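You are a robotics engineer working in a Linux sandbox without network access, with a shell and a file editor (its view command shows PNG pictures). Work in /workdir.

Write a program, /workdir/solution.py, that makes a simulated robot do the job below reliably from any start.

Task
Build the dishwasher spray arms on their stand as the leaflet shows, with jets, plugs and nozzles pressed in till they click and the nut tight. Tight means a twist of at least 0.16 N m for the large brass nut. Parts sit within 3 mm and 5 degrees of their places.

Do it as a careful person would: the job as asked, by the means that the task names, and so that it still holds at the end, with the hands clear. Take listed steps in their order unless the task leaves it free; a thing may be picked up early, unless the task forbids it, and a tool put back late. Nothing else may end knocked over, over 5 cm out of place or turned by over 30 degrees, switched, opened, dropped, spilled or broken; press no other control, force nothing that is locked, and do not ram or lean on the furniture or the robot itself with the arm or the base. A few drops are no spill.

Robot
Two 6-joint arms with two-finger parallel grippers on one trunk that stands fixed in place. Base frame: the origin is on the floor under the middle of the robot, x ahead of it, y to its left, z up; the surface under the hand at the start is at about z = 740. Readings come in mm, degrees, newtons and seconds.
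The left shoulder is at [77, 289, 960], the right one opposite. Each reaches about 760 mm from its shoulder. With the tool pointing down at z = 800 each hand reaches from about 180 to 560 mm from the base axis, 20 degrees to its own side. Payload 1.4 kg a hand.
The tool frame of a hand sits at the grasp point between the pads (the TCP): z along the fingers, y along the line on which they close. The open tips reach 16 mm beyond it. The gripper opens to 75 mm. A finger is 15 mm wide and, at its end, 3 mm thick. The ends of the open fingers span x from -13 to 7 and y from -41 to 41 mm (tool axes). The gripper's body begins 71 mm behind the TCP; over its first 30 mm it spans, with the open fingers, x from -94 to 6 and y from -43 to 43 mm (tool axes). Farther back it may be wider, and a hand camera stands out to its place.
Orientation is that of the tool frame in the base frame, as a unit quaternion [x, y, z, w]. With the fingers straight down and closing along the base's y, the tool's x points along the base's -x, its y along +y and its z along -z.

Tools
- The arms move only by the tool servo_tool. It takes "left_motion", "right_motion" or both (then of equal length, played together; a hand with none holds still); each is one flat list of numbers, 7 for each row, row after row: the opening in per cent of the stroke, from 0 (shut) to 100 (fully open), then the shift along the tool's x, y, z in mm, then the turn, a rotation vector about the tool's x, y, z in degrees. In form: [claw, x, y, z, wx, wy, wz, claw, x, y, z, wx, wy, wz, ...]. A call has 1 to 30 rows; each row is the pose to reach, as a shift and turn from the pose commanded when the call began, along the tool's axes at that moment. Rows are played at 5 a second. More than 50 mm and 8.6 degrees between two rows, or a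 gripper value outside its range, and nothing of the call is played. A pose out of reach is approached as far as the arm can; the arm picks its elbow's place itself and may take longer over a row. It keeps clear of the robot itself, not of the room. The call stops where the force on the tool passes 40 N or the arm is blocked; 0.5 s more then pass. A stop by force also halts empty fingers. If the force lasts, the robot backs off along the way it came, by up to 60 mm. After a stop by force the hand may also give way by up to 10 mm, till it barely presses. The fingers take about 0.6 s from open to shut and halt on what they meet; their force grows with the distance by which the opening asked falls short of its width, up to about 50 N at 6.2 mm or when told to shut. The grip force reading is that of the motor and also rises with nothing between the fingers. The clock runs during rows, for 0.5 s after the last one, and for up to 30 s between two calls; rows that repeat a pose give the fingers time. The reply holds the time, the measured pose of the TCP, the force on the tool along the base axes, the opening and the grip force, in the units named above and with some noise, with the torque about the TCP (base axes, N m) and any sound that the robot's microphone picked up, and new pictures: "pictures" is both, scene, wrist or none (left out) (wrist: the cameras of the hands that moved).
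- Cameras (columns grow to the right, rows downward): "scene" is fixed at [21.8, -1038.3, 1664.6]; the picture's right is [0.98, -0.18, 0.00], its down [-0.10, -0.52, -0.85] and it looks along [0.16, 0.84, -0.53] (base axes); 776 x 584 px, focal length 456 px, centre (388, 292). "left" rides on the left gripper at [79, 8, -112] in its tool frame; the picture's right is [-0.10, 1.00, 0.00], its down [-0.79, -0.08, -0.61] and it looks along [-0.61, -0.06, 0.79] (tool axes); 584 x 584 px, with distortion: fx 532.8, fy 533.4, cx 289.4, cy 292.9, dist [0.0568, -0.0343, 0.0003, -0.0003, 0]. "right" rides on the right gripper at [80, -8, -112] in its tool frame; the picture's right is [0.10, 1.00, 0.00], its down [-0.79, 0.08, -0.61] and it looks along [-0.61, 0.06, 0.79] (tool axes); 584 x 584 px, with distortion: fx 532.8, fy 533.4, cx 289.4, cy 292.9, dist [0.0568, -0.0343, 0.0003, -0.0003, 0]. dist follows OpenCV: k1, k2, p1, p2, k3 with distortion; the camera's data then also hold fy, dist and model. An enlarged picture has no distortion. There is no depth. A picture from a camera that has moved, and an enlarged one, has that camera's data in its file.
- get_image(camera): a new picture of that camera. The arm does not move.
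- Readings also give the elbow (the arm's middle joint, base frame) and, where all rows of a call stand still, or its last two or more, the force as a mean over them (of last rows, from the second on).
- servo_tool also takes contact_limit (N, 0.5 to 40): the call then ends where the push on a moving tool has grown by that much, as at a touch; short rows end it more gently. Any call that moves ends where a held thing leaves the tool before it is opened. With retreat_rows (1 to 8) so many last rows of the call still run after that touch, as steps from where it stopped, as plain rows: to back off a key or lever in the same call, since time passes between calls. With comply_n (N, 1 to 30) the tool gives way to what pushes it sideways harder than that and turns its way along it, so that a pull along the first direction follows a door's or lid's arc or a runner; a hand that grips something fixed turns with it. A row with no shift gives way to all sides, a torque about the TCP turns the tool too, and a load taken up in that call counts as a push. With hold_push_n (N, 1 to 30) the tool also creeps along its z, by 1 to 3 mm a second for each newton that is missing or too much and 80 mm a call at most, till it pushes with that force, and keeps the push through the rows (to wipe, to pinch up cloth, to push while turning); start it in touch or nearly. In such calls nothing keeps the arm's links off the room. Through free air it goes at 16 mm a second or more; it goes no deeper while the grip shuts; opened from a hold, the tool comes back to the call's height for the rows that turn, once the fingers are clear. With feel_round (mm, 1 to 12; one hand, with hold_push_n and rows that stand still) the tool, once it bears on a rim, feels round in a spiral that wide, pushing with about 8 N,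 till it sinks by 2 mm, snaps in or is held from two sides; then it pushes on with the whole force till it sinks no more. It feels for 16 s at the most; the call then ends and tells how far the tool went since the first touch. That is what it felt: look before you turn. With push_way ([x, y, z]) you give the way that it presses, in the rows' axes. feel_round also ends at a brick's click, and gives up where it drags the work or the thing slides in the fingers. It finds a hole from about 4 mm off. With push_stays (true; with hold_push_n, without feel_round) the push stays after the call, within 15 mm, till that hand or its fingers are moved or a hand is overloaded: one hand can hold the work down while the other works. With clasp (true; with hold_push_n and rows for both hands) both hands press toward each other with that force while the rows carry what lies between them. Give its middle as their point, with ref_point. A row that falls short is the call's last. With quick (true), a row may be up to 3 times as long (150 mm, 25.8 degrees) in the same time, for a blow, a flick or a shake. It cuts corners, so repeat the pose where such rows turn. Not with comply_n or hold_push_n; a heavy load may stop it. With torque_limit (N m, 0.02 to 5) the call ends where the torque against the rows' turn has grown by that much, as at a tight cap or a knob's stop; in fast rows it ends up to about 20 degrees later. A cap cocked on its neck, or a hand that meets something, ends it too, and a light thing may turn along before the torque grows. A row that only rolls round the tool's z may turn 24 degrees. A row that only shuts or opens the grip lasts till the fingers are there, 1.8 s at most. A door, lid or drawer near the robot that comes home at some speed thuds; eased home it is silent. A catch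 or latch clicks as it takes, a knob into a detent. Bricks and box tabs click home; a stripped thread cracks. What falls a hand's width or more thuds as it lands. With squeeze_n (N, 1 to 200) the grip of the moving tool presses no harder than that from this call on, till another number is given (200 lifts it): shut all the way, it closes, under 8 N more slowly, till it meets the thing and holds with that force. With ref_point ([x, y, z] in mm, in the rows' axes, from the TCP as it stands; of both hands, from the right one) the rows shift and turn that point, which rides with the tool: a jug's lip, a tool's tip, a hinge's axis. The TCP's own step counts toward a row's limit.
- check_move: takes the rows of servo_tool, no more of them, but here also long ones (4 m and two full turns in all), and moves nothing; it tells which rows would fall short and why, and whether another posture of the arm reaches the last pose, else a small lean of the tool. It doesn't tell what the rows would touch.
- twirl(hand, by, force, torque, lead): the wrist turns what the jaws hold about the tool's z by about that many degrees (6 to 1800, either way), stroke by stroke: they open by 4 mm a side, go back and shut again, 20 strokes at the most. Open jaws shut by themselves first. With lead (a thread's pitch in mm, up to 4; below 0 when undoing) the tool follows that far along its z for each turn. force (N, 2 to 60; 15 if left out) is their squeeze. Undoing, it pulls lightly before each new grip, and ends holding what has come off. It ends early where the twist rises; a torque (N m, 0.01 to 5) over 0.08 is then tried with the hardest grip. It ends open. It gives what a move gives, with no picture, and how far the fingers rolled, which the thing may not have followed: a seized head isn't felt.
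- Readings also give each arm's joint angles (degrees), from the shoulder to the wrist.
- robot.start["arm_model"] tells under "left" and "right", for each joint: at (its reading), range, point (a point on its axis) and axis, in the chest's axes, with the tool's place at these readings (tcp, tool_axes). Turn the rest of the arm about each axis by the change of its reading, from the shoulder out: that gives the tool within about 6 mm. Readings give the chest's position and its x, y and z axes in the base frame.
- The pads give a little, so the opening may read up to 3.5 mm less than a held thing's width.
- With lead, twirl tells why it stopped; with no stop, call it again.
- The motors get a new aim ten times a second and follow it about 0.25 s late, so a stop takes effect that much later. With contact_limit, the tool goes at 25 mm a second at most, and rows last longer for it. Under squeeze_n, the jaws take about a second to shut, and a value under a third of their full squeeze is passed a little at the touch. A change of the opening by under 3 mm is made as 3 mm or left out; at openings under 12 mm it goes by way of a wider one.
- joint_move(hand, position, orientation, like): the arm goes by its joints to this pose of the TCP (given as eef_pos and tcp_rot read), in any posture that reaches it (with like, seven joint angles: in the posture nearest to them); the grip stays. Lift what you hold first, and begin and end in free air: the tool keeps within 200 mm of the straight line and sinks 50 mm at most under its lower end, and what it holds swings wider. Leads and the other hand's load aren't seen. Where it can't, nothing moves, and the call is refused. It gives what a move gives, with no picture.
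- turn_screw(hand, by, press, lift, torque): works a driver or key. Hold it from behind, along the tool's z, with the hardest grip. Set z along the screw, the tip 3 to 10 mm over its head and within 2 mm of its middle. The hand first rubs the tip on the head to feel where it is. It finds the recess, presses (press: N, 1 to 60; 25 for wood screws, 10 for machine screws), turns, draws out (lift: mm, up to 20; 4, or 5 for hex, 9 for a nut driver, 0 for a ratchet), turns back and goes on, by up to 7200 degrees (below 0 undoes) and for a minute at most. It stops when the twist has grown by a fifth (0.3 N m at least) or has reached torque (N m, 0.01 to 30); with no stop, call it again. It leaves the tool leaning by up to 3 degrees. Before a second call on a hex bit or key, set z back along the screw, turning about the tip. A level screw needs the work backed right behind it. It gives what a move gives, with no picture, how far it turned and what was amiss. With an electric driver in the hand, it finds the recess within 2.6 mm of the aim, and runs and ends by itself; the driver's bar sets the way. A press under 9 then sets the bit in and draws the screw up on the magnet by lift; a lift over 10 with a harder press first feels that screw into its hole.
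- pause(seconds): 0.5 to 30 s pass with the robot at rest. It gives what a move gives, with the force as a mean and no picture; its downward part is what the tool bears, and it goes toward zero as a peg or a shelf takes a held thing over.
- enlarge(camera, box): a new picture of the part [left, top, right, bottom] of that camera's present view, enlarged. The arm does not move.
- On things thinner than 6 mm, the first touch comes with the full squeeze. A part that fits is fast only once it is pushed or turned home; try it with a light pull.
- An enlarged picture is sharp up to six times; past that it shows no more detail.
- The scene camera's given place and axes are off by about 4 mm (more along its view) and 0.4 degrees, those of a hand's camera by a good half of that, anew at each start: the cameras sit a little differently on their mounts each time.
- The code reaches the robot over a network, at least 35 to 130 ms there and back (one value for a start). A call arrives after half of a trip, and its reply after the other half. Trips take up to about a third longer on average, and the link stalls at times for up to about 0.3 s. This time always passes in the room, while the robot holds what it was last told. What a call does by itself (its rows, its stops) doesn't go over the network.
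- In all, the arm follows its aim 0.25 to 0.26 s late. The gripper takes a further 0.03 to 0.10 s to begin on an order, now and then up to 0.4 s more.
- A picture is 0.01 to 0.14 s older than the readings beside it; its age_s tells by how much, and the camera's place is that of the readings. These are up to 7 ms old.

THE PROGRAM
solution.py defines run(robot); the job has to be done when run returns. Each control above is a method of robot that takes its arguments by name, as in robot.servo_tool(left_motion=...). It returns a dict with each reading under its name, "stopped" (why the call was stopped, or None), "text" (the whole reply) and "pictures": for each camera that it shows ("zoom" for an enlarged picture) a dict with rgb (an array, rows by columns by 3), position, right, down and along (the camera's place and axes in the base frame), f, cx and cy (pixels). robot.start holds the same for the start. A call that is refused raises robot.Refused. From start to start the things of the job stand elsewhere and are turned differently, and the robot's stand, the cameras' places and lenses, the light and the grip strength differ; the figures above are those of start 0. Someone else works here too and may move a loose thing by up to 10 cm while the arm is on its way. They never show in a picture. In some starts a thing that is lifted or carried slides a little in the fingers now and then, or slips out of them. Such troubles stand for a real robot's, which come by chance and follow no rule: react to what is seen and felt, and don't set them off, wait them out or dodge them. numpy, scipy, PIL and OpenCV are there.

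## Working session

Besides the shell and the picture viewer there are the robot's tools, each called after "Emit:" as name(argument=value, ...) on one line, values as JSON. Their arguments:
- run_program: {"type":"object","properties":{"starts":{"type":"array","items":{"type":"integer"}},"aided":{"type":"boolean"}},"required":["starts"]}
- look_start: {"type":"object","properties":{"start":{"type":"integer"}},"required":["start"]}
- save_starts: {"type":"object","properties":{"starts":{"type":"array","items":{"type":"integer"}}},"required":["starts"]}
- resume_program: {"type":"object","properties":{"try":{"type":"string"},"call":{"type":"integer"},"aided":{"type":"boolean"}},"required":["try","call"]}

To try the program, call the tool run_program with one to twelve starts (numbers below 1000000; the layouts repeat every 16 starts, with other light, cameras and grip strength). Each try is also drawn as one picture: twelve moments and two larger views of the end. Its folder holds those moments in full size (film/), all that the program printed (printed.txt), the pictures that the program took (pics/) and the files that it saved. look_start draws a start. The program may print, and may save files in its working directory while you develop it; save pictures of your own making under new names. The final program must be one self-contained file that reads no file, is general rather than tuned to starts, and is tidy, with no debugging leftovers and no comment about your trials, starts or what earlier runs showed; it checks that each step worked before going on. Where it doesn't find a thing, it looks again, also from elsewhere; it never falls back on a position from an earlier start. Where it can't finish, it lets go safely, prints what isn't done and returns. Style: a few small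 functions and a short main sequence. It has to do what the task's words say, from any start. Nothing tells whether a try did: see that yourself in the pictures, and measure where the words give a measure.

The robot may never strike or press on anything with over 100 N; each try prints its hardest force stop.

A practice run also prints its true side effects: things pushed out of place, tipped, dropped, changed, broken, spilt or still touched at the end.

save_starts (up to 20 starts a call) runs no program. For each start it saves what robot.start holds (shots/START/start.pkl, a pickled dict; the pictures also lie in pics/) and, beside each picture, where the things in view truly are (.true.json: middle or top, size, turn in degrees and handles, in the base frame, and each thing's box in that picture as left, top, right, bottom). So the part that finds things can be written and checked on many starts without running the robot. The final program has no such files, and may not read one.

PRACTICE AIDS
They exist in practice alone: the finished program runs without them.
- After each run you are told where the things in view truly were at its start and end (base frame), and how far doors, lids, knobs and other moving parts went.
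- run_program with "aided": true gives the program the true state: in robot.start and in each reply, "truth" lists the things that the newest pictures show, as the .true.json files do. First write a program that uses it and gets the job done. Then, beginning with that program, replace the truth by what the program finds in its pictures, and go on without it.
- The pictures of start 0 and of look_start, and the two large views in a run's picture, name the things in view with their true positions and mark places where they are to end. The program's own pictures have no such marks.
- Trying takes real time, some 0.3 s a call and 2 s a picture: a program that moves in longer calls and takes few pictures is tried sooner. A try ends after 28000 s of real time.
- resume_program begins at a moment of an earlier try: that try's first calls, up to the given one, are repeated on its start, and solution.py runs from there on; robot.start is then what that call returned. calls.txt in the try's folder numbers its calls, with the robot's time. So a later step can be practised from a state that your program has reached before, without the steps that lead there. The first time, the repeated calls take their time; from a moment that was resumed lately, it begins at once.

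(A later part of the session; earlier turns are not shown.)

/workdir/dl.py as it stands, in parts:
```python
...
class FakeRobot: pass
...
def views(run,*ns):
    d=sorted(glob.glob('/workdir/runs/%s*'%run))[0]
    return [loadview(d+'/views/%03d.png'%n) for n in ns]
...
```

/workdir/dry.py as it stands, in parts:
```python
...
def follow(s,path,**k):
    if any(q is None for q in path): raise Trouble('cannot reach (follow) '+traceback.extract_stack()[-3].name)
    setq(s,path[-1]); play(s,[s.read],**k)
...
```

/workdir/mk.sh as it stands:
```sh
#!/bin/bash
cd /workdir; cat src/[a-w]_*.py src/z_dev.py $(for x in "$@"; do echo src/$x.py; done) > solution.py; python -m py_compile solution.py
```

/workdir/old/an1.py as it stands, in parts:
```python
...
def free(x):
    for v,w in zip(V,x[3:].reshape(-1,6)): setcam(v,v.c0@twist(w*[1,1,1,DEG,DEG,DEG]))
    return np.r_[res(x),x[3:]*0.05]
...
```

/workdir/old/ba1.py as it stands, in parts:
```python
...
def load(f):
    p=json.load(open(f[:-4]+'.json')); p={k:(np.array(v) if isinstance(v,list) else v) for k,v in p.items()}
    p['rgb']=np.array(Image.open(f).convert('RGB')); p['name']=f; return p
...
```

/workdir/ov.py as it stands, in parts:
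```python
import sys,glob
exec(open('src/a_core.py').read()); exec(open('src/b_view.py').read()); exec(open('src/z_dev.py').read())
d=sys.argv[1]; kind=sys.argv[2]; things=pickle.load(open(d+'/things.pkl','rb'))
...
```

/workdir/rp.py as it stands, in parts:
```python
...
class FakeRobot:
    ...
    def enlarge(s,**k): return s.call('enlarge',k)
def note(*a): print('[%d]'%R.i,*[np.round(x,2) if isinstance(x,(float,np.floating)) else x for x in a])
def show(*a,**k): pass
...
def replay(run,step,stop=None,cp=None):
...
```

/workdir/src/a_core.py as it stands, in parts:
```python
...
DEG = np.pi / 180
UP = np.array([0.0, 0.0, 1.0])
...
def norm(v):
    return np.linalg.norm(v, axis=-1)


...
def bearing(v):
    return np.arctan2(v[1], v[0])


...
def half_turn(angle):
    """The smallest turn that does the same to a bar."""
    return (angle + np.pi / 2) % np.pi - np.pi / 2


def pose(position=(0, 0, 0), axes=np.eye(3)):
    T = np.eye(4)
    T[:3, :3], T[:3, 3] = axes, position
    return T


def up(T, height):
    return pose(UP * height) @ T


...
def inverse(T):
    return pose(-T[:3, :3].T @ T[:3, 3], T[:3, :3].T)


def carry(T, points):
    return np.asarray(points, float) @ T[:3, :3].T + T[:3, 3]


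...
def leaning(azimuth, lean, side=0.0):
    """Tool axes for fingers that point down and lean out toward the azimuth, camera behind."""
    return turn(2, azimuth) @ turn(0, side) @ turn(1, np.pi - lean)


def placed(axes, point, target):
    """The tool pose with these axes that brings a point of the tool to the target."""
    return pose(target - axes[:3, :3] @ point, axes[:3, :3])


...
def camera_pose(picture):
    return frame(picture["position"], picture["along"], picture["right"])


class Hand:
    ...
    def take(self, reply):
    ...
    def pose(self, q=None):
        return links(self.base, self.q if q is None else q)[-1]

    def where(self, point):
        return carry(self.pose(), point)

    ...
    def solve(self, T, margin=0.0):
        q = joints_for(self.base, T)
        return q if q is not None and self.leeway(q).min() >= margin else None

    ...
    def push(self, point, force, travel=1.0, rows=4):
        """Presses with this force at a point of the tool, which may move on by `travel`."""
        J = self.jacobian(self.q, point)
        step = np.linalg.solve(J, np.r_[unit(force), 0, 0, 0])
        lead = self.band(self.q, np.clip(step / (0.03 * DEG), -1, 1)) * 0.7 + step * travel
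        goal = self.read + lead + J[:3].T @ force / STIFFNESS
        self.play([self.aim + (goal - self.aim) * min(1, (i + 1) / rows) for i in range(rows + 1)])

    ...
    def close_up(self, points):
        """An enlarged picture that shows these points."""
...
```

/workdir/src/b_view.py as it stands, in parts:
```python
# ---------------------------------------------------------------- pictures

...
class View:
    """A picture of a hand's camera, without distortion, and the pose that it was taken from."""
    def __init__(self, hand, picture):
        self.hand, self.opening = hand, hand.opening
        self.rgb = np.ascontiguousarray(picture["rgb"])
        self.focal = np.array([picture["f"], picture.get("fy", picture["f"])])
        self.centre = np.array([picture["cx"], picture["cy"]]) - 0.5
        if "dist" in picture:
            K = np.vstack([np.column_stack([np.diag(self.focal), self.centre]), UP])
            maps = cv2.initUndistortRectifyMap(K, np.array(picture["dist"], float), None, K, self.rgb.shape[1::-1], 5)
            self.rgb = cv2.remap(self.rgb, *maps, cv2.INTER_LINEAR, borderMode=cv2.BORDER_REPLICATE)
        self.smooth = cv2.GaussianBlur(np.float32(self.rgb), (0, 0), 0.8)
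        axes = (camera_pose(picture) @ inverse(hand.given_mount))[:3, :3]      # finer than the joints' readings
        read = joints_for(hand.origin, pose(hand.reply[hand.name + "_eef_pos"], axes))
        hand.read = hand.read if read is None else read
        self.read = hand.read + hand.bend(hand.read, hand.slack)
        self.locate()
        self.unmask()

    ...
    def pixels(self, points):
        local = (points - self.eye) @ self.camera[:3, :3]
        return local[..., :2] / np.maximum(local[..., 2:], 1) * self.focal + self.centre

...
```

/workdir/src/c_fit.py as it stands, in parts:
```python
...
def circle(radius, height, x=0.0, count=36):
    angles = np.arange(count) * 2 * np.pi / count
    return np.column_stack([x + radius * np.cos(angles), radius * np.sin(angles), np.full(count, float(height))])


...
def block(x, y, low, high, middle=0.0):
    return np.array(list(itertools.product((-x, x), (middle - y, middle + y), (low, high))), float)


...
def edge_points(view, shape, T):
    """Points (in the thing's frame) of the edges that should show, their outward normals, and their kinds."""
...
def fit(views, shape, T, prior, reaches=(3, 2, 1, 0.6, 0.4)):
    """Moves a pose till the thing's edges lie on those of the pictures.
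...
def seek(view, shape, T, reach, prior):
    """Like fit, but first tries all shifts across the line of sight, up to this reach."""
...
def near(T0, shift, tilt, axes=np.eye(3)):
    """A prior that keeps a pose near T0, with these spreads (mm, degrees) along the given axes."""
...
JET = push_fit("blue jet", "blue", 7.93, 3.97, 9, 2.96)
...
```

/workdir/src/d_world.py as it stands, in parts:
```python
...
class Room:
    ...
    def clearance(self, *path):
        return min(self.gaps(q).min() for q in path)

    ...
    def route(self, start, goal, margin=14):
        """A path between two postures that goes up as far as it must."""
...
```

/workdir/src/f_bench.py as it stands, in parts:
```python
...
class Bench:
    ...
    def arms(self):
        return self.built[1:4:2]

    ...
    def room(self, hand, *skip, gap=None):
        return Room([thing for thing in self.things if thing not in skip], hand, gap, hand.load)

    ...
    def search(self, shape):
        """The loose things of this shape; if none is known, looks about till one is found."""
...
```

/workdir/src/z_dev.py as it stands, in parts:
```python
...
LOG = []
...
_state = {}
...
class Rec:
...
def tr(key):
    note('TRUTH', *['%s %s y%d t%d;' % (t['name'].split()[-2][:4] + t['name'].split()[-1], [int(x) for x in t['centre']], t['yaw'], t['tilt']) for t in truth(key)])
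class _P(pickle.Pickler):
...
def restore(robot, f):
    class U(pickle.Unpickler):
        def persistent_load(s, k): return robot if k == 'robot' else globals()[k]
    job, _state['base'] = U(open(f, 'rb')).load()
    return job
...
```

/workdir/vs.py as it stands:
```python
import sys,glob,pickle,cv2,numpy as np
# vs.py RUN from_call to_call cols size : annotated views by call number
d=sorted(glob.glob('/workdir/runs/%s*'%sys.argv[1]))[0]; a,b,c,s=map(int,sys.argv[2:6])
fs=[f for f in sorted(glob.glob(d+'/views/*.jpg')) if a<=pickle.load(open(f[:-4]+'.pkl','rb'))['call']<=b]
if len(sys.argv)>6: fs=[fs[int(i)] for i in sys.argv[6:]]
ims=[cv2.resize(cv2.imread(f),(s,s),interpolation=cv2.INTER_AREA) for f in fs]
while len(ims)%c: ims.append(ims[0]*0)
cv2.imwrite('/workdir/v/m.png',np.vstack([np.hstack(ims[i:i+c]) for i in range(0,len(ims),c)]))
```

View /workdir/v/m.png

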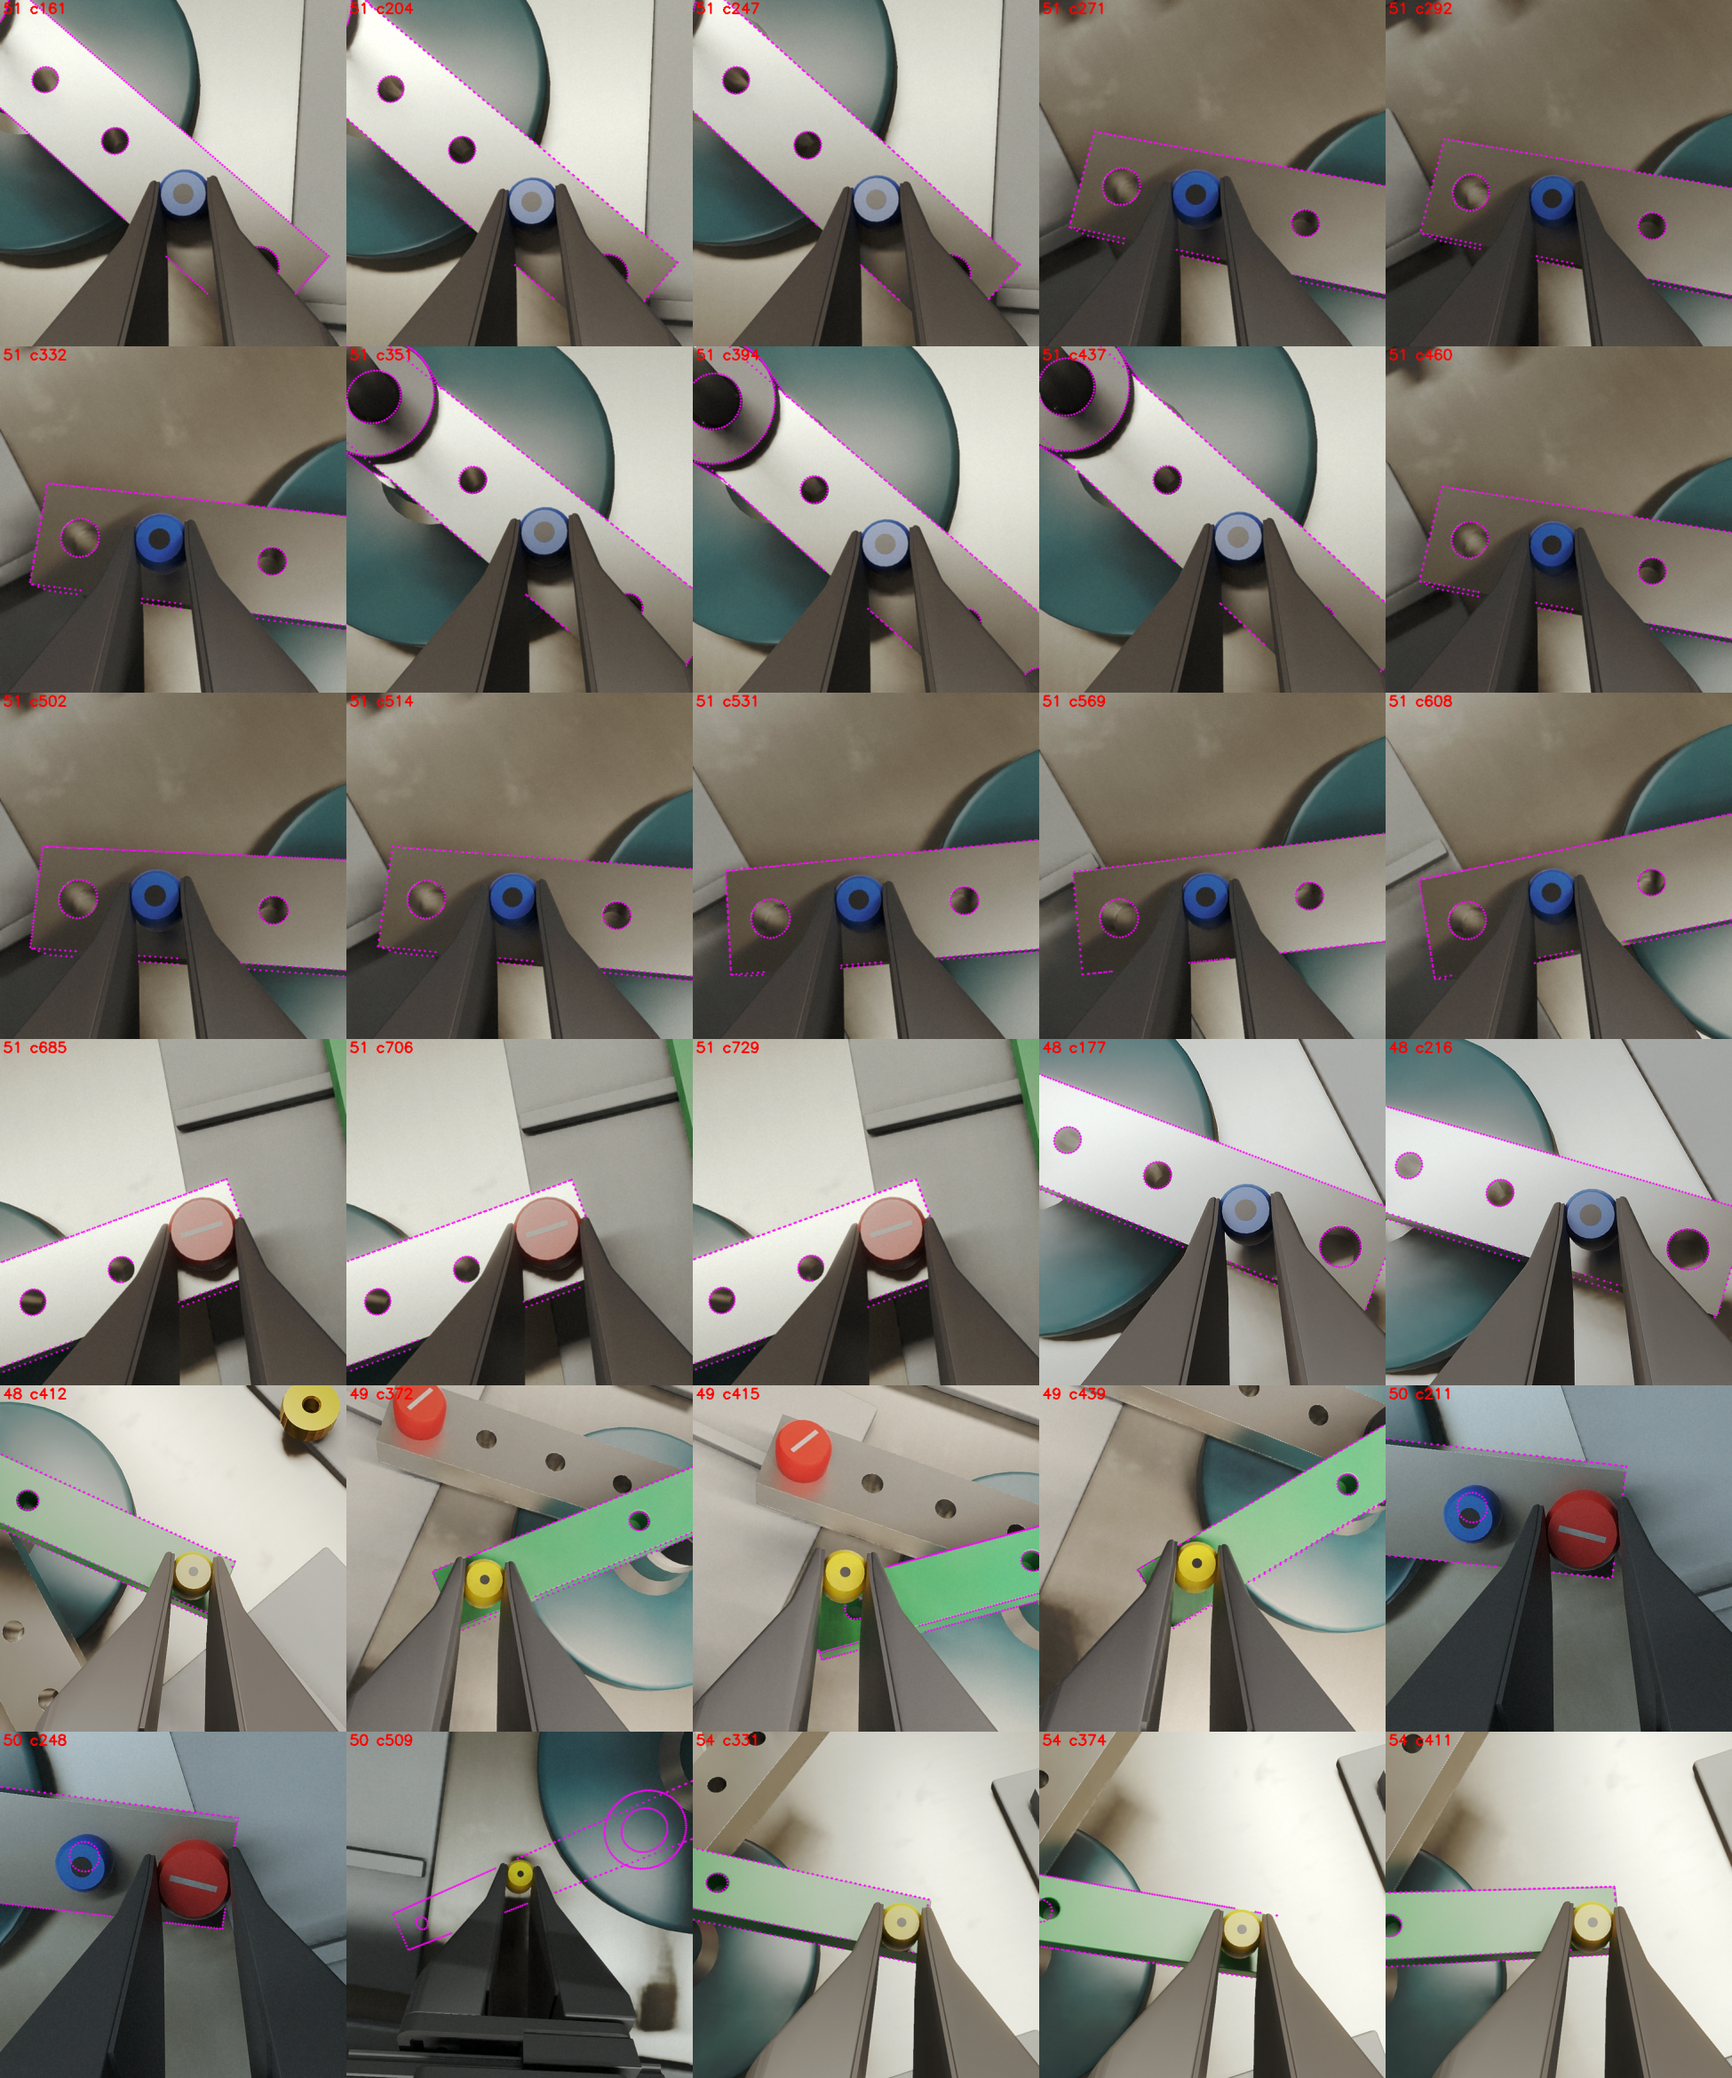

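```bash
cd /workdir; cat > q3.py <<'EOF'
import glob,re,sys
for d in sorted(sum([glob.glob('runs/%s*'%r) for r in sys.argv[1:]],[])):
    out=[];cur=None;L=open(d+'/notes.txt').read().split('\n');name='';land=''
    for i,l in enumerate(L):
        m=re.search(r'===== \d+ (\w+)',l)
        if m: name=m.group(1)[0]
        m=re.search(r'landing (\S+) (\S+)',l)
        if m: land=m.group(1)
        m=re.search(r'push (\d+) \[(.*?)\] \[(.*?)\]',l)
        if m:
            nxt=[x for x in L[i+1:i+4] if 'STOP' not in x and 'TEXT' not in x][0]
            if ' push ' not in nxt:
                ok='CHECKPOINT' in nxt
                out.append('%s%s%s(%.0f|%s)'%(name,'+' if ok else '-',m.group(1),float(m.group(3).split(',')[2]),land))
    print(d[5:],' '.join(out[:14]))
EOF
python q3.py 035 036 038; grep -n "" runs/038_start51/notes.txt | sed -n '/===== 10/,$p' | cut -c1-190 | grep -v " load " | head -50
```

```text
035_start32 
035_start33 
035_start34 
035_start35 
035_start36 
035_start37 
035_start38 
035_start39 
036_start40 
036_start41 j+17(18|0.05) j+17(18|0.31)
036_start42 
036_start43 
036_start44 
036_start45 
036_start46 
036_start47 
038_start48 j-21(24|2.19) j-21(24|0.71) j+17(18|0.41) p+13(13|0.18) p+13(15|0.28) n-21(22|1.7) n-21(23|1.44) n-21(23|1.5) n-21(23|0.16) n-21(22|23.77) n-21(24|1.52) n-21(23|5.29) n-21(23|1.13)
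038_start49 j+13(14|0.52) p+13(14|0.2) p+13(14|0.13) n-21(24|4.47) n-21(2|2.44) n-21(3|0.59) n-21(3|3.95) n-21(2|6.48) n-21(4|5.9) n-21(3|2.76) n-21(3|3.2)
038_start50 j+17(18|1.6) p-21(23|0.47) p-21(23|0.74) p+13(14|0.56) p+13(14|2.02) n+17(18|2.79) n-21(25|0.66) n-21(25|0.47) n-21(23|0.36) n-21(23|0.34) n-21(22|1.1) n-21(23|0.43) n-21(23|0.32)
038_start51 j-21(23|0.05) j-21(23|1.44) j-21(24|1.48) j-21(24|0.56) j-21(24|0.54) j-21(22|3.07) j-21(25|0.29) j-21(24|1.62) j-21(23|1.7) j-21(24|0.21) j-21(23|1.74) j-21(24|0.38) j-21(22|0.28) j-21(24|0.65)
038_start52 j+13(13|0.39) p+13(15|0.38)
038_start53 
038_start54 j+17(18|0.27) p+13(15|0.64) p+13(14|0.36) n-21(22|5.69) n-21(22|9.03) n-21(22|1.15) n-21(22|1.35) n-21(22|6.33) n-21(23|5.92) n-21(4|1.57) n-21(3|2.01) n-21(3|2.19) n-21(3|0.96)
038_start55 p+13(14|1.97) p+13(15|0.43) n-21(23|4.98) n-21(23|4.27) n-21(24|4.35)
404:[616 1179s] ===== 10 plug 1 cpu 142
405:[616 1179s] holes [7.   0.25]
406:[616 1179s] direct red plug [460.48 456.59 763.7 ] 0.37 left
407:[618 1182s] refit red plug [457.   454.27 762.92] [-3.48 -2.32 -0.78] [ 0.14  0.35 -0.18] 0.81
408:[624 1190s] gripped left 0.39 20.0 [-0.06 -1.06  0.54]
410:[626 1193s] setting left 0.19 -22.7
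412:[628 1199s] measure [-2.16  4.03 19.26] [-0.03  0.53] [-2.92 -0.32 -3.9 ] [-0.09 -0.03 57.3 ] 0.83
413:[628 1199s] landing 7.84 19.26
415:[633 1206s] measure [ 0.7  -0.69  4.49] [4.15 0.2 ] [-2.31 -0.72 -3.76] [-0.09 -0.09 57.3 ] 0.89
416:[633 1206s] landing 2.02 4.49
418:[637 1211s] measure [-0.84 -0.76  3.1 ] [4.21 0.07] [-2.85 -0.56 -3.99] [-0.08 -0.09 57.3 ] 0.89
419:[637 1211s] landing 0.4 3.1
420:[639 1217s] push 7 [ -3.44   0.52 -21.86] [-0.4, -1.1, 4.8] 20.0
421:[640 1220s] TEXT heard: snap
422:[640 1220s] push 13 [ -2.71   1.21 -24.72] [-0.9, -0.3, 14.4] 20.0
423:[643 1225s] CHECKPOINT 11 call 643
424:[643 1225s] ===== 11 plug 2 cpu 144
425:[643 1225s] holes [7] -150 [0.25]
426:[643 1225s] swing 154.76 4.76
427:[648 1246s] angle steel wash arm 78.66 [ 0.06 -1.34 -3.38] 0.71
428:[648 1246s] colours [1.] [0.]
429:[648 1246s] swing 78.66 4.76
430:[652 1264s] angle steel wash arm 6.94 [-0.97 -1.42 -3.13] 0.75
431:[652 1264s] colours [0.99] [0.]
432:[652 1264s] swing 6.94 4.76
433:[652 1264s] holes [0.26]
434:[652 1264s] direct red plug [564.22 339.03 758.78] 0.46 left
435:[654 1270s] refit red plug [560.64 342.42 758.15] [-3.58  3.39 -0.63] [ 0.1  -0.38  0.34] 0.83
436:[662 1277s] gripped left 1.47 20.2 [ 1.74 -0.48  0.93]
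438:[664 1280s] setting left 0.31 -45.3
440:[666 1291s] measure [ 3.29  2.82 18.04] [0.32 0.4 ] [-3.09 -2.13 -4.56] [-0.11  0.02 57.3 ] 0.83
441:[666 1291s] landing 5.16 18.04
443:[671 1299s] measure [0.7  0.36 2.54] [-2.52 -0.73] [-2.93 -1.88 -3.92] [-0.07  0.08 57.3 ] 0.83
444:[671 1299s] landing 0.51 2.54
446:[675 1306s] measure [ 0.12 -0.21  3.72] [-3.05 -0.27] [-2.77 -1.95 -4.7 ] [-0.07  0.11 57.3 ] 0.82
447:[675 1306s] landing 0.99 3.72
449:[679 1311s] measure [0.29 0.08 3.  ] [-3.1 -0.6] [-2.84 -2.15 -4.76] [-0.06  0.13 57.3 ] 0.83
450:[679 1311s] landing 0.59 3.0
451:[681 1319s] push 7 [ -3.21   1.19 -20.51] [-0.9, 0.8, 6.0] 20.0
452:[682 1322s] push 13 [ -3.56   1.86 -23.93] [-3.1, -0.1, 15.2] 20.0
453:[683 1325s] push 17 [ -3.61   2.31 -25.76] [-3.2, 0.3, 20.2] 20.0
454:[684 1328s] push 21 [ -3.95   2.79 -27.78] [-4.1, 0.2, 23.2] 20.0
456:[688 1337s] measure [-1.37  0.59  8.06] [-2.52 -0.53] [-3.05 -2.18 -4.46] [-0.14  0.01 57.3 ] 0.8
457:[688 1337s] landing 4.35 8.06
459:[693 1343s] measure [0.42 0.39 3.65] [-3.36 -0.49] [-3.44 -2.65 -5.35] [-0.16  0.04 57.3 ] 0.82
460:[693 1343s] landing 0.93 3.65
462:[698 1349s] measure [-0.84  0.06  2.79] [-3.68 -0.01] [-2.49 -2.55 -5.63] [-0.15  0.09 57.3 ] 0.86
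463:[698 1349s] landing 1.59 2.79
465:[700 1352s] measure [-0.04 -0.16  1.86] [-2.57 -0.49] [-2.48 -2.65 -5.04] [-0.13  0.14 57.3 ] 0.84
466:[700 1352s] landing 0.41 1.86
```

```bash
cd /workdir; cat > q4.py <<'EOF'
exec(open('dl.py').read())
for d in sorted(sum([glob.glob('runs/%s*'%r) for r in sys.argv[1:]],[])):
    L=open(d+'/notes.txt').read().split('\n'); seen=set(); step=''
    T={pickle.load(open(f,'rb'))['call']:f for f in sorted(glob.glob(d+'/views/*.pkl'))}
    for i,l in enumerate(L):
        if '=====' in l: step=l.split('=====')[1][:12]
        if 'landing' in l: call=int(l[1:].split()[0])
        m=re.search(r'push (\d+) \[(.*?)\] \[(.*?)\]',l)
        if m:
            nxt=[x for x in L[i+1:i+4] if 'STOP' not in x and 'TEXT' not in x][0]
            ok='CHECKPOINT' in nxt
            if ' push ' not in nxt and (step,ok) not in seen:
                seen.add((step,ok)); t=pickle.load(open(T[call],'rb')); (pn,P),(an,A)=t['tag']; H=inverse(t['tool'])@P
                low=min(carry(inverse(P)@t['tool'],[(-4.5,0,15),(-13,0,6.5),(-25,0,-5)])[:,2])
                print(d[-2:],step,'+' if ok else '-',m.group(1),'held',H[:3,3],'lean %.1f'%(np.arctan2(*-H[[0,2],2])/DEG),'finger low %.1f'%low,'across %.0f'%(half_turn(bearing(t['tool'][:3,1])-bearing(A[:3,0]))/DEG),'hole %.0f'%carry(inverse(A),P[:3,3])[0])
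EOF
python q4.py 036_start41 038
```

```text
41  4 jet 1 cpu + 17 held [ 0.3  -0.23 16.45] lean -45.5 finger low -3.0 across 0 hole -107
41  5 jet 2 cpu + 17 held [ 0.09 -0.23 17.47] lean -45.5 finger low -2.2 across 0 hole -74
48  4 jet 1 cpu - 21 held [-0.53 -0.27 15.36] lean -44.6 finger low -2.7 across 30 hole -106
48  4 jet 1 cpu + 17 held [-0.57 -0.31 15.47] lean -44.6 finger low -2.6 across 18 hole -107
48  10 plug 1 c + 13 held [-0.96 -0.34 14.04] lean -22.6 finger low -2.3 across 17 hole -136
48  11 plug 2 c + 13 held [-0.32 -0.32 15.36] lean -45.9 finger low -3.5 across -16 hole 136
48  14 nozzle 1 - 21 held [-1.39  0.31 14.1 ] lean -45.9 finger low -3.7 across 22 hole -120
49  4 jet 1 cpu + 13 held [-1.18 -0.26 14.26] lean -45.8 finger low -3.7 across 16 hole 107
49  10 plug 1 c + 13 held [-1.28 -0.21 15.09] lean -35.2 finger low -1.8 across 45 hole 136
49  11 plug 2 c + 13 held [-2.09 -0.26 15.66] lean -35.6 finger low -0.9 across -45 hole -136
49  14 nozzle 1 - 21 held [-1.4  -0.15 13.47] lean -44.3 finger low -3.3 across -29 hole 123
50  4 jet 1 cpu + 17 held [-2.51 -0.39 15.78] lean -45.2 finger low -1.3 across -16 hole 105
50  10 plug 1 c - 21 held [-3.16 -0.32 14.98] lean -22.5 finger low -0.5 across 13 hole 136
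50  10 plug 1 c + 13 held [-3.14 -0.32 14.97] lean -22.4 finger low -0.6 across 11 hole 137
50  11 plug 2 c + 13 held [-0.82 -0.48 15.52] lean -33.9 finger low -1.6 across 45 hole -135
50  14 nozzle 1 + 17 held [-1.73  0.27 15.55] lean -46.0 finger low -2.4 across 16 hole 120
50  15 nozzle 2 - 21 held [ 0.29  0.27 14.06] lean -45.1 finger low -4.4 across -25 hole 59
51  4 jet 1 cpu - 21 held [-0.88  0.39 15.41] lean -45.4 finger low -2.8 across 46 hole 106
51  10 plug 1 c + 13 held [-2.71  0.35 14.31] lean -23.3 finger low -1.3 across 18 hole 136
51  11 plug 2 c - 21 held [ 0.52  0.39 16.4 ] lean -45.1 finger low -2.9 across -16 hole -137
52  4 jet 1 cpu + 13 held [ 0.63 -0.76 15.29] lean -45.7 finger low -4.2 across -46 hole -76
52  10 plug 1 c + 13 held [-1.28 -0.89 15.83] lean -34.5 finger low -1.1 across 45 hole 136
54  4 jet 1 cpu + 17 held [-0.98 -0.12 14.46] lean -45.1 finger low -3.3 across 15 hole 74
54  10 plug 1 c + 13 held [-1.43 -0.44 15.  ] lean -33.6 finger low -1.7 across 29 hole 136
54  11 plug 2 c + 13 held [-0.71 -0.13 15.19] lean -36.5 finger low -2.1 across 44 hole -137
54  14 nozzle 1 - 21 held [-2.46  0.22 15.92] lean -44.7 finger low -1.0 across 11 hole -122
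55  10 plug 1 c + 13 held [-2.47 -0.15 14.63] lean -34.6 finger low -1.4 across 45 hole 138
55  11 plug 2 c + 13 held [-1.84 -0.17 16.74] lean -46.3 finger low -1.7 across -46 hole -136
55  14 nozzle 1 - 21 held [ 0.12 -1.07 14.63] lean -45.7 finger low -4.3 across -4 hole -123
```

```bash
cd /workdir; cat > q5.py <<'EOF'
exec(open('rp.py').read())
src=open('src/b_view.py').read().replace('pose(hand.reply[hand.name + "_eef_pos"], axes)','camera_pose(picture) @ inverse(hand.given_mount)')
exec(src)
B=replay('038_start51',4,160)
h=B.hands[0]; print(h.load.shape.name,h.aim/DEG,h.read/DEG, h.friction, h.offsets/DEG)
_state['base']=0; del LOG[160:]; _state['base']=160-len(LOG)
with open('/workdir/e51.pkl','wb') as f: _P(f).dump((B,160))
EOF
timeout 300 python q5.py | tail -8; grep -n "" runs/038_start51/calls.txt | sed -n 158,163p | cut -c1-150
cat > src/x3.py <<'EOF'
def run(robot):
    rb = Rec(robot, 400)
    try:
        bench = restore(rb, '/workdir/e51.pkl')
        for hand in bench.hands:
            hand.take(rb.start)
        hand, other = bench.hands
        arm = bench.arms()[-1]
        tip = carry(hand.load.T, UP * hand.load.shape.bottom)
        spot = hand.where(tip) + UP * 16
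        def report(text):
            note(text, hand.where(tip), hand.reply['left_wrist_force'], hand.reply['left_moment'], hand.sounds, (hand.pose() @ hand.load.T)[:2, 2] / DEG)
        report('start')
        ways = []
        for az in np.arange(0, 360, 10) * DEG:
            for lean in (20, 35, 45):
                for dist in (220, 280, 340):
                    T = placed(leaning(az, lean * DEG), carry(other.mount, UP * dist), spot)
                    q = other.solve(T, 3 * DEG)
                    if q is not None and bench.room(other).clearance(q) > 25 and norm(T[:3, 3] - spot) > 130 and T[1, 3] < spot[1] - 100:
                        ways.append((dist / 20 - lean, q))
        note('ways', len(ways))
        if ways:
            other.follow(bench.room(other).route(other.q, min(ways, key=cheapest)[1]))
            show(other.close_up(spot + block(25, 25, -15, 15)), text='side'); tr('jet|wash arm|stand')
        show(View(hand, rb.enlarge(camera='left', box=[200, 200, 400, 400])['pictures']['zoom']), text='own')
        for force in (21, 25, 29, 33):
            if 'snap' not in hand.sounds:
                with contextlib.suppress(Stopped):
                    hand.push(tip, -UP * force)
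                report('push %d' % force)
                if ways: show(other.close_up(spot + block(25, 25, -15, 15)), text='side %d' % force); tr('jet|wash arm|stand')
        hand.push(tip, -UP * 1)
    except (Exception, KeyboardInterrupt) as e:
        import traceback; note('FAILED', traceback.format_exc()[-900:])
    signal.alarm(0)
EOF
./mk.sh x0 x3
```

```text
[155] measure [-0.68 -0.74  3.47] [ 3.53 -0.4 ] [-0.21 -1.37 -4.99] [ 0.24  0.03 57.3 ] 0.78
[155] landing 0.05 3.47
[157] push 7 [ -2.94  -1.65 -15.36] [1.0, 1.1, 7.2] 14.2
[158] push 13 [ -2.29  -0.65 -20.62] [-1.5, -1.0, 13.5] 14.2
[159] push 17 [ -1.66   0.19 -24.41] [-2.0, 0.2, 17.2] 14.2
[160] push 21 [ -1.43   0.61 -26.21] [-1.6, 1.2, 23.2] 14.2
blue jet [  6.98  60.67   1.3   35.8  -28.5  -89.93] [  6.99  53.48  -1.46  37.13 -48.02 -89.89] [[1.22 1.28 1.15 1.27 1.12 1.04]
 [0.98 0.9  1.04 1.19 1.17 0.99]] [0.07 0.19 0.65 0.12 0.33 1.56]
158:158 274.8 s servo_tool
159:159 276.4 s servo_tool
160:160 278.0 s servo_tool
161:161 278.1 s enlarge
162:162 279.9 s servo_tool
163:163 281.9 s servo_tool
```

Emit:
resume_program(try="038_start51", call=160, aided=true)

```text
start 51: the program ran to its end; ended at 292 s after 12 calls; force stops 0; side effects: sa wash is still touched; sa jet4 is still touched; picture: runs/039_start51/film.png
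truly, at the start (base frame, mm): spray arm stand middle [590.0, 118.0, 812.0], turned -79.0 degrees; white bearing ring middle [518.0, -59.0, 753.0], turned 151.0 degrees; steel wash arm middle [448.0, 128.0, 765.0], turned -93.0 degrees; orange spacer middle [451.0, -286.0, 753.0], turned 12.0 degrees; green rinse arm middle [385.0, 131.0, 762.0], turned -93.0 degrees; white bearing ring middle [372.0, -110.0, 745.0], turned -27.0 degrees; blue wash jet middle [501.0, 514.0, 756.0], turned 135.0 degrees; blue wash jet middle [416.0, 486.0, 748.0], turned 75.0 degrees; blue wash jet middle [567.0, 562.0, 748.0], turned -7.0 degrees; blue wash jet middle [513.0, 342.0, 756.0], turned 111.0 degrees; blue wash jet middle [494.0, 381.0, 756.0], turned 135.0 degrees; blue wash jet middle [392.0, 411.0, 748.0], turned -72.0 degrees; red end plug middle [460.0, 455.0, 761.0], turned -90.0 degrees; red end plug middle [565.0, 344.0, 759.0], turned 170.0 degrees; yellow rinse nozzle middle [372.0, -201.0, 747.0], turned -109.0 degrees; yellow rinse nozzle middle [631.0, -160.0, 747.0], turned 44.0 degrees
truly, at the end (base frame, mm): spray arm stand middle [590.0, 118.0, 812.0], turned -79.0 degrees; steel wash arm middle [590.0, 118.0, 802.0], turned -41.0 degrees; green rinse arm middle [385.0, 131.0, 762.0], turned -93.0 degrees; white bearing ring middle [590.0, 118.0, 786.0], turned -4.0 degrees; blue wash jet middle [501.0, 514.0, 756.0], turned 135.0 degrees; blue wash jet middle [416.0, 486.0, 748.0], turned 75.0 degrees; blue wash jet middle [567.0, 562.0, 748.0], turned -7.0 degrees; blue wash jet middle [513.0, 342.0, 756.0], turned 111.0 degrees; blue wash jet middle [510.0, 188.0, 804.0], turned 108.0 degrees; blue wash jet middle [392.0, 411.0, 748.0], turned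 -72.0 degrees; red end plug middle [460.0, 455.0, 761.0], turned -90.0 degrees; red end plug middle [565.0, 344.0, 759.0], turned 170.0 degrees; yellow rinse nozzle middle [372.0, -201.0, 747.0], turned -109.0 degrees; yellow rinse nozzle middle [631.0, -160.0, 747.0], turned 44.0 degrees; yellow rinse nozzle middle [384.0, -168.0, 747.0], turned -132.0 degrees; arm rest board middle [418.0, 130.0, 747.0], turned -93.0 degrees
```

```bash
cd /workdir; cat runs/039*/notes.txt | cut -c1-400; python vs.py 039 0 999 3 584
```

```text
[0 247s] start [508.65 184.77 781.81] [-2.3, 1.0, 22.7] [-0.17, 0.02, 0.02]  [-1.04  1.89]
[0 247s] ways 28
[2 260s] TRUTH armstand [590, 118, 812] y-79 t0; washarm [590, 118, 802] y-40 t6; washjet [501, 514, 756] y135 t90; washjet [416, 486, 748] y75 t90; washjet [567, 562, 748] y-7 t90; washjet [513, 342, 756] y111 t90; washjet [509, 187, 802] y109 t3; washjet [392, 411, 748] y-72 t90;
[4 264s] push 21 [508.98 185.18 781.17] [-2.8, -0.5, 24.2] [-0.09, 0.01, 0.01]  [-1.38  1.93]
[5 266s] TRUTH armstand [590, 118, 812] y-79 t0; washarm [590, 118, 802] y-40 t6; washjet [501, 514, 756] y135 t90; washjet [416, 486, 748] y75 t90; washjet [567, 562, 748] y-7 t90; washjet [513, 342, 756] y111 t90; washjet [510, 187, 802] y109 t3; washjet [392, 411, 748] y-72 t90;
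[6 268s] push 25 [508.62 185.79 779.04] [-2.9, 0.1, 27.3] [-0.13, -0.06, 0.0]  [-1.51  1.75]
[7 270s] TRUTH armstand [590, 118, 812] y-79 t0; washarm [590, 118, 802] y-41 t6; washjet [501, 514, 756] y135 t90; washjet [416, 486, 748] y75 t90; washjet [567, 562, 748] y-7 t90; washjet [513, 342, 756] y111 t90; washjet [510, 187, 802] y108 t4; washjet [392, 411, 748] y-72 t90;
[8 272s] push 29 [506.32 186.64 773.96] [-3.6, -0.4, 31.3] [-0.23, 0.01, 0.05]  [-1.09  1.69]
[9 273s] TRUTH armstand [590, 118, 812] y-79 t0; washarm [590, 118, 802] y-41 t6; washjet [501, 514, 756] y135 t90; washjet [416, 486, 748] y75 t90; washjet [567, 562, 748] y-7 t90; washjet [513, 342, 756] y111 t90; washjet [510, 188, 802] y108 t4; washjet [392, 411, 748] y-72 t90;
[10 276s] STOP stopped in row 5 (left hand): the arm was blocked (hand on something outside); the commanded pose is now the measured one
[10 276s] TEXT stopped in row 5 (left hand): the arm was blocked (hand on something outside); the commanded pose is now the measured one
[10 276s] push 33 [510.31 184.2  786.24] [-1.4, 1.8, 4.8] [0.16, -0.02, 0.04]  [-2.51  3.24]
[11 278s] TRUTH armstand [590, 118, 812] y-79 t0; washarm [590, 118, 802] y-41 t5; washjet [501, 514, 756] y135 t90; washjet [416, 486, 748] y75 t90; washjet [567, 562, 748] y-7 t90; washjet [513, 342, 756] y111 t90; washjet [510, 188, 804] y108 t5; washjet [392, 411, 748] y-72 t90;
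```

View /workdir/v/m.png

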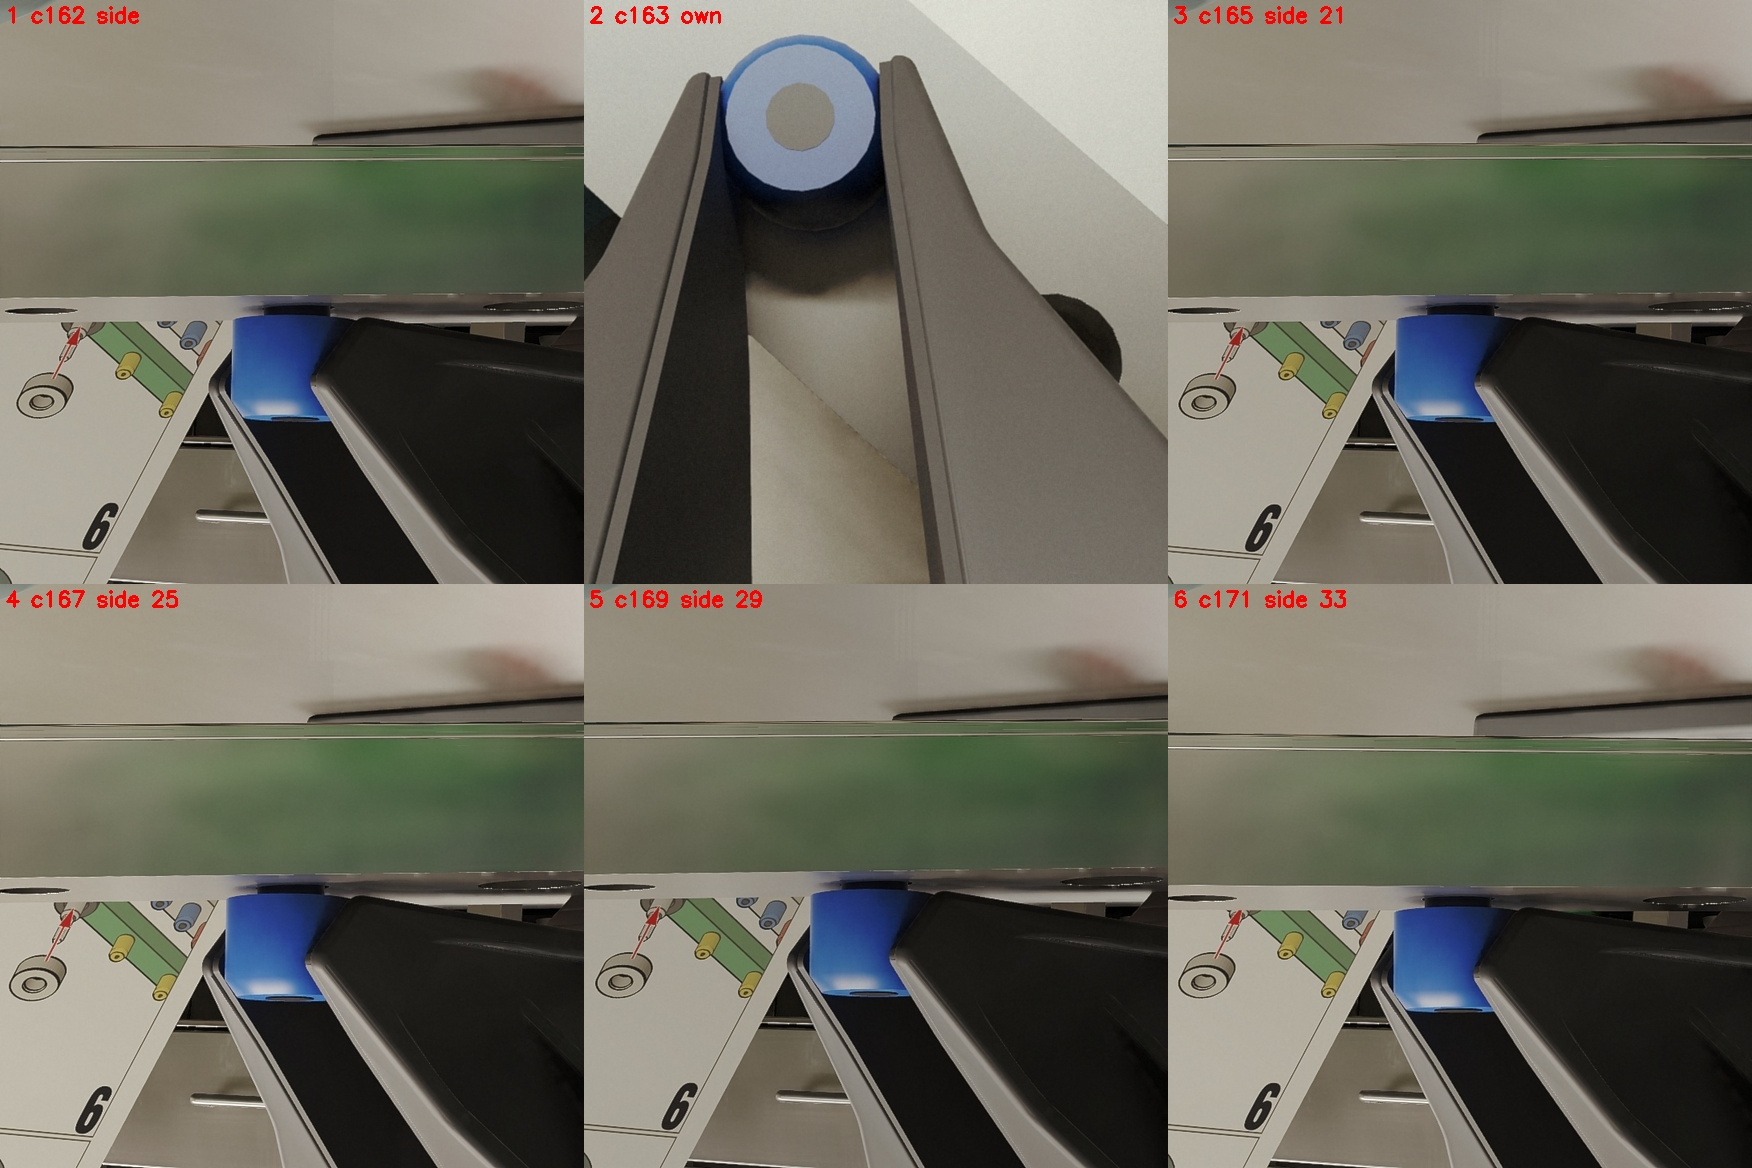

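```bash
cd /workdir; cat > q6.py <<'EOF'
exec(open('dl.py').read())
B=restore(FakeRobot(),'/workdir/e51.pkl'); h=B.hands[0]
v,own=views('039',1,2); v.free[:]=1; own.free[:]=1
T0=h.pose()@h.load.T
P,s=fit([own],JET,own.tool@h.load.T,near(own.tool@h.load.T,(2,.8,2),(1,4,1),own.tool[:3,:3]),(2.5,1.5,1,.6,.4,.3)); held=inverse(own.tool)@P; print(held[:3,3],s)
T,s=seek(v,JET,up(P,8),8,near(up(P,8),(5,5,5),(2,2,2))); print((T-P)[:3,3],s,T[:3,2],P[:3,2])
tool=pose((T-P)[:3,3])@own.tool
im=cv2.resize(v.rgb,None,None,2,2,cv2.INTER_CUBIC)
pts,_,_=edge_points(v,JET,T)
for x in v.pixels(carry(T,pts)): cv2.circle(im,tuple(int(c*2+.5) for c in x),2,(255,0,255),-1)
for side,col in((1,(255,255,0)),(-1,(0,255,0))):
    poly=np.array([(7,side*7.9,-15),(7,side*7.9,14),(-4.5,side*7.9,15),(-35,side*7.9,-15)])
    cv2.polylines(im,[np.int32(v.pixels(carry(tool,poly))*2)],False,col,1)
im2=cv2.resize(own.rgb,None,None,2,2,cv2.INTER_CUBIC)
for side,col in((1,(255,255,0)),(-1,(0,255,0))):
    poly=np.array([(7,side*7.9,-15),(7,side*7.9,14),(-4.5,side*7.9,15),(-35,side*7.9,-15)])
    cv2.polylines(im2,[np.int32(own.pixels(carry(own.tool,poly))*2)],False,col,1)
cv2.imwrite('v/m.png',np.hstack([im[::-1,::-1],im2])[:900,:,::-1])
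print(h.mount[:3,3],h.given_mount[:3,3], carry(inverse(tool),v.eye))
for r in ('48','49','50','52','54','55'):
    b,_=restore(FakeRobot(),glob.glob('runs/038_start%s/cp_02.pkl'%r)[0]); print(r,[(inverse(x.given_mount)@x.mount)[:3,3] for x in b.hands],[x.mount[:3,3] for x in b.hands])
print([(inverse(x.given_mount)@x.mount)[:3,3] for x in B.hands])
EOF
python q6.py
```

```text
[-0.64  0.39 15.  ] 0.7074569611428275
[2.05 1.17 7.9 ] 0.4350751483292484 [-0.02  0.04  1.  ] [-0.02  0.02  1.  ]
[  74.35   11.24 -103.35] [  80.15    7.77 -112.9 ] [165.19 189.77 146.18]
48 [array([ 0.66, -0.02, -1.59]), array([ 0.96, -1.15,  0.78])] [array([  80.59,    8.03, -114.31]), array([  79.3 ,   -6.41, -110.3 ])]
49 [array([-1.7 , -0.23,  1.13]), array([ 1.97,  2.09, -0.69])] [array([  79.15,    6.47, -111.54]), array([  78.86,   -6.36, -113.39])]
50 [array([ 1.09,  1.23, -3.4 ]), array([-0.93, -1.5 , -0.06])] [array([  80.63,    8.14, -116.4 ]), array([  79.7 ,   -8.35, -110.48])]
52 [array([0.93, 1.73, 2.21]), array([-1.52, -0.77,  5.02])] [array([  77.05,    7.75, -112.1 ]), array([  76.1 ,   -8.84, -107.04])]
54 [array([-1.85, -3.23,  2.44]), array([0.69, 0.7 , 4.29])] [array([  81.31,    6.34, -108.68]), array([  76.24,   -7.42, -108.79])]
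55 [array([-1.9 ,  0.74,  9.72]), array([-0.87, -1.22,  2.79])] [array([  73.68,    5.63, -105.49]), array([  78.58,   -9.63, -108.86])]
[array([ 4.01, -1.54, 10.88]), array([-0.65, -0.  ,  4.03])]
```

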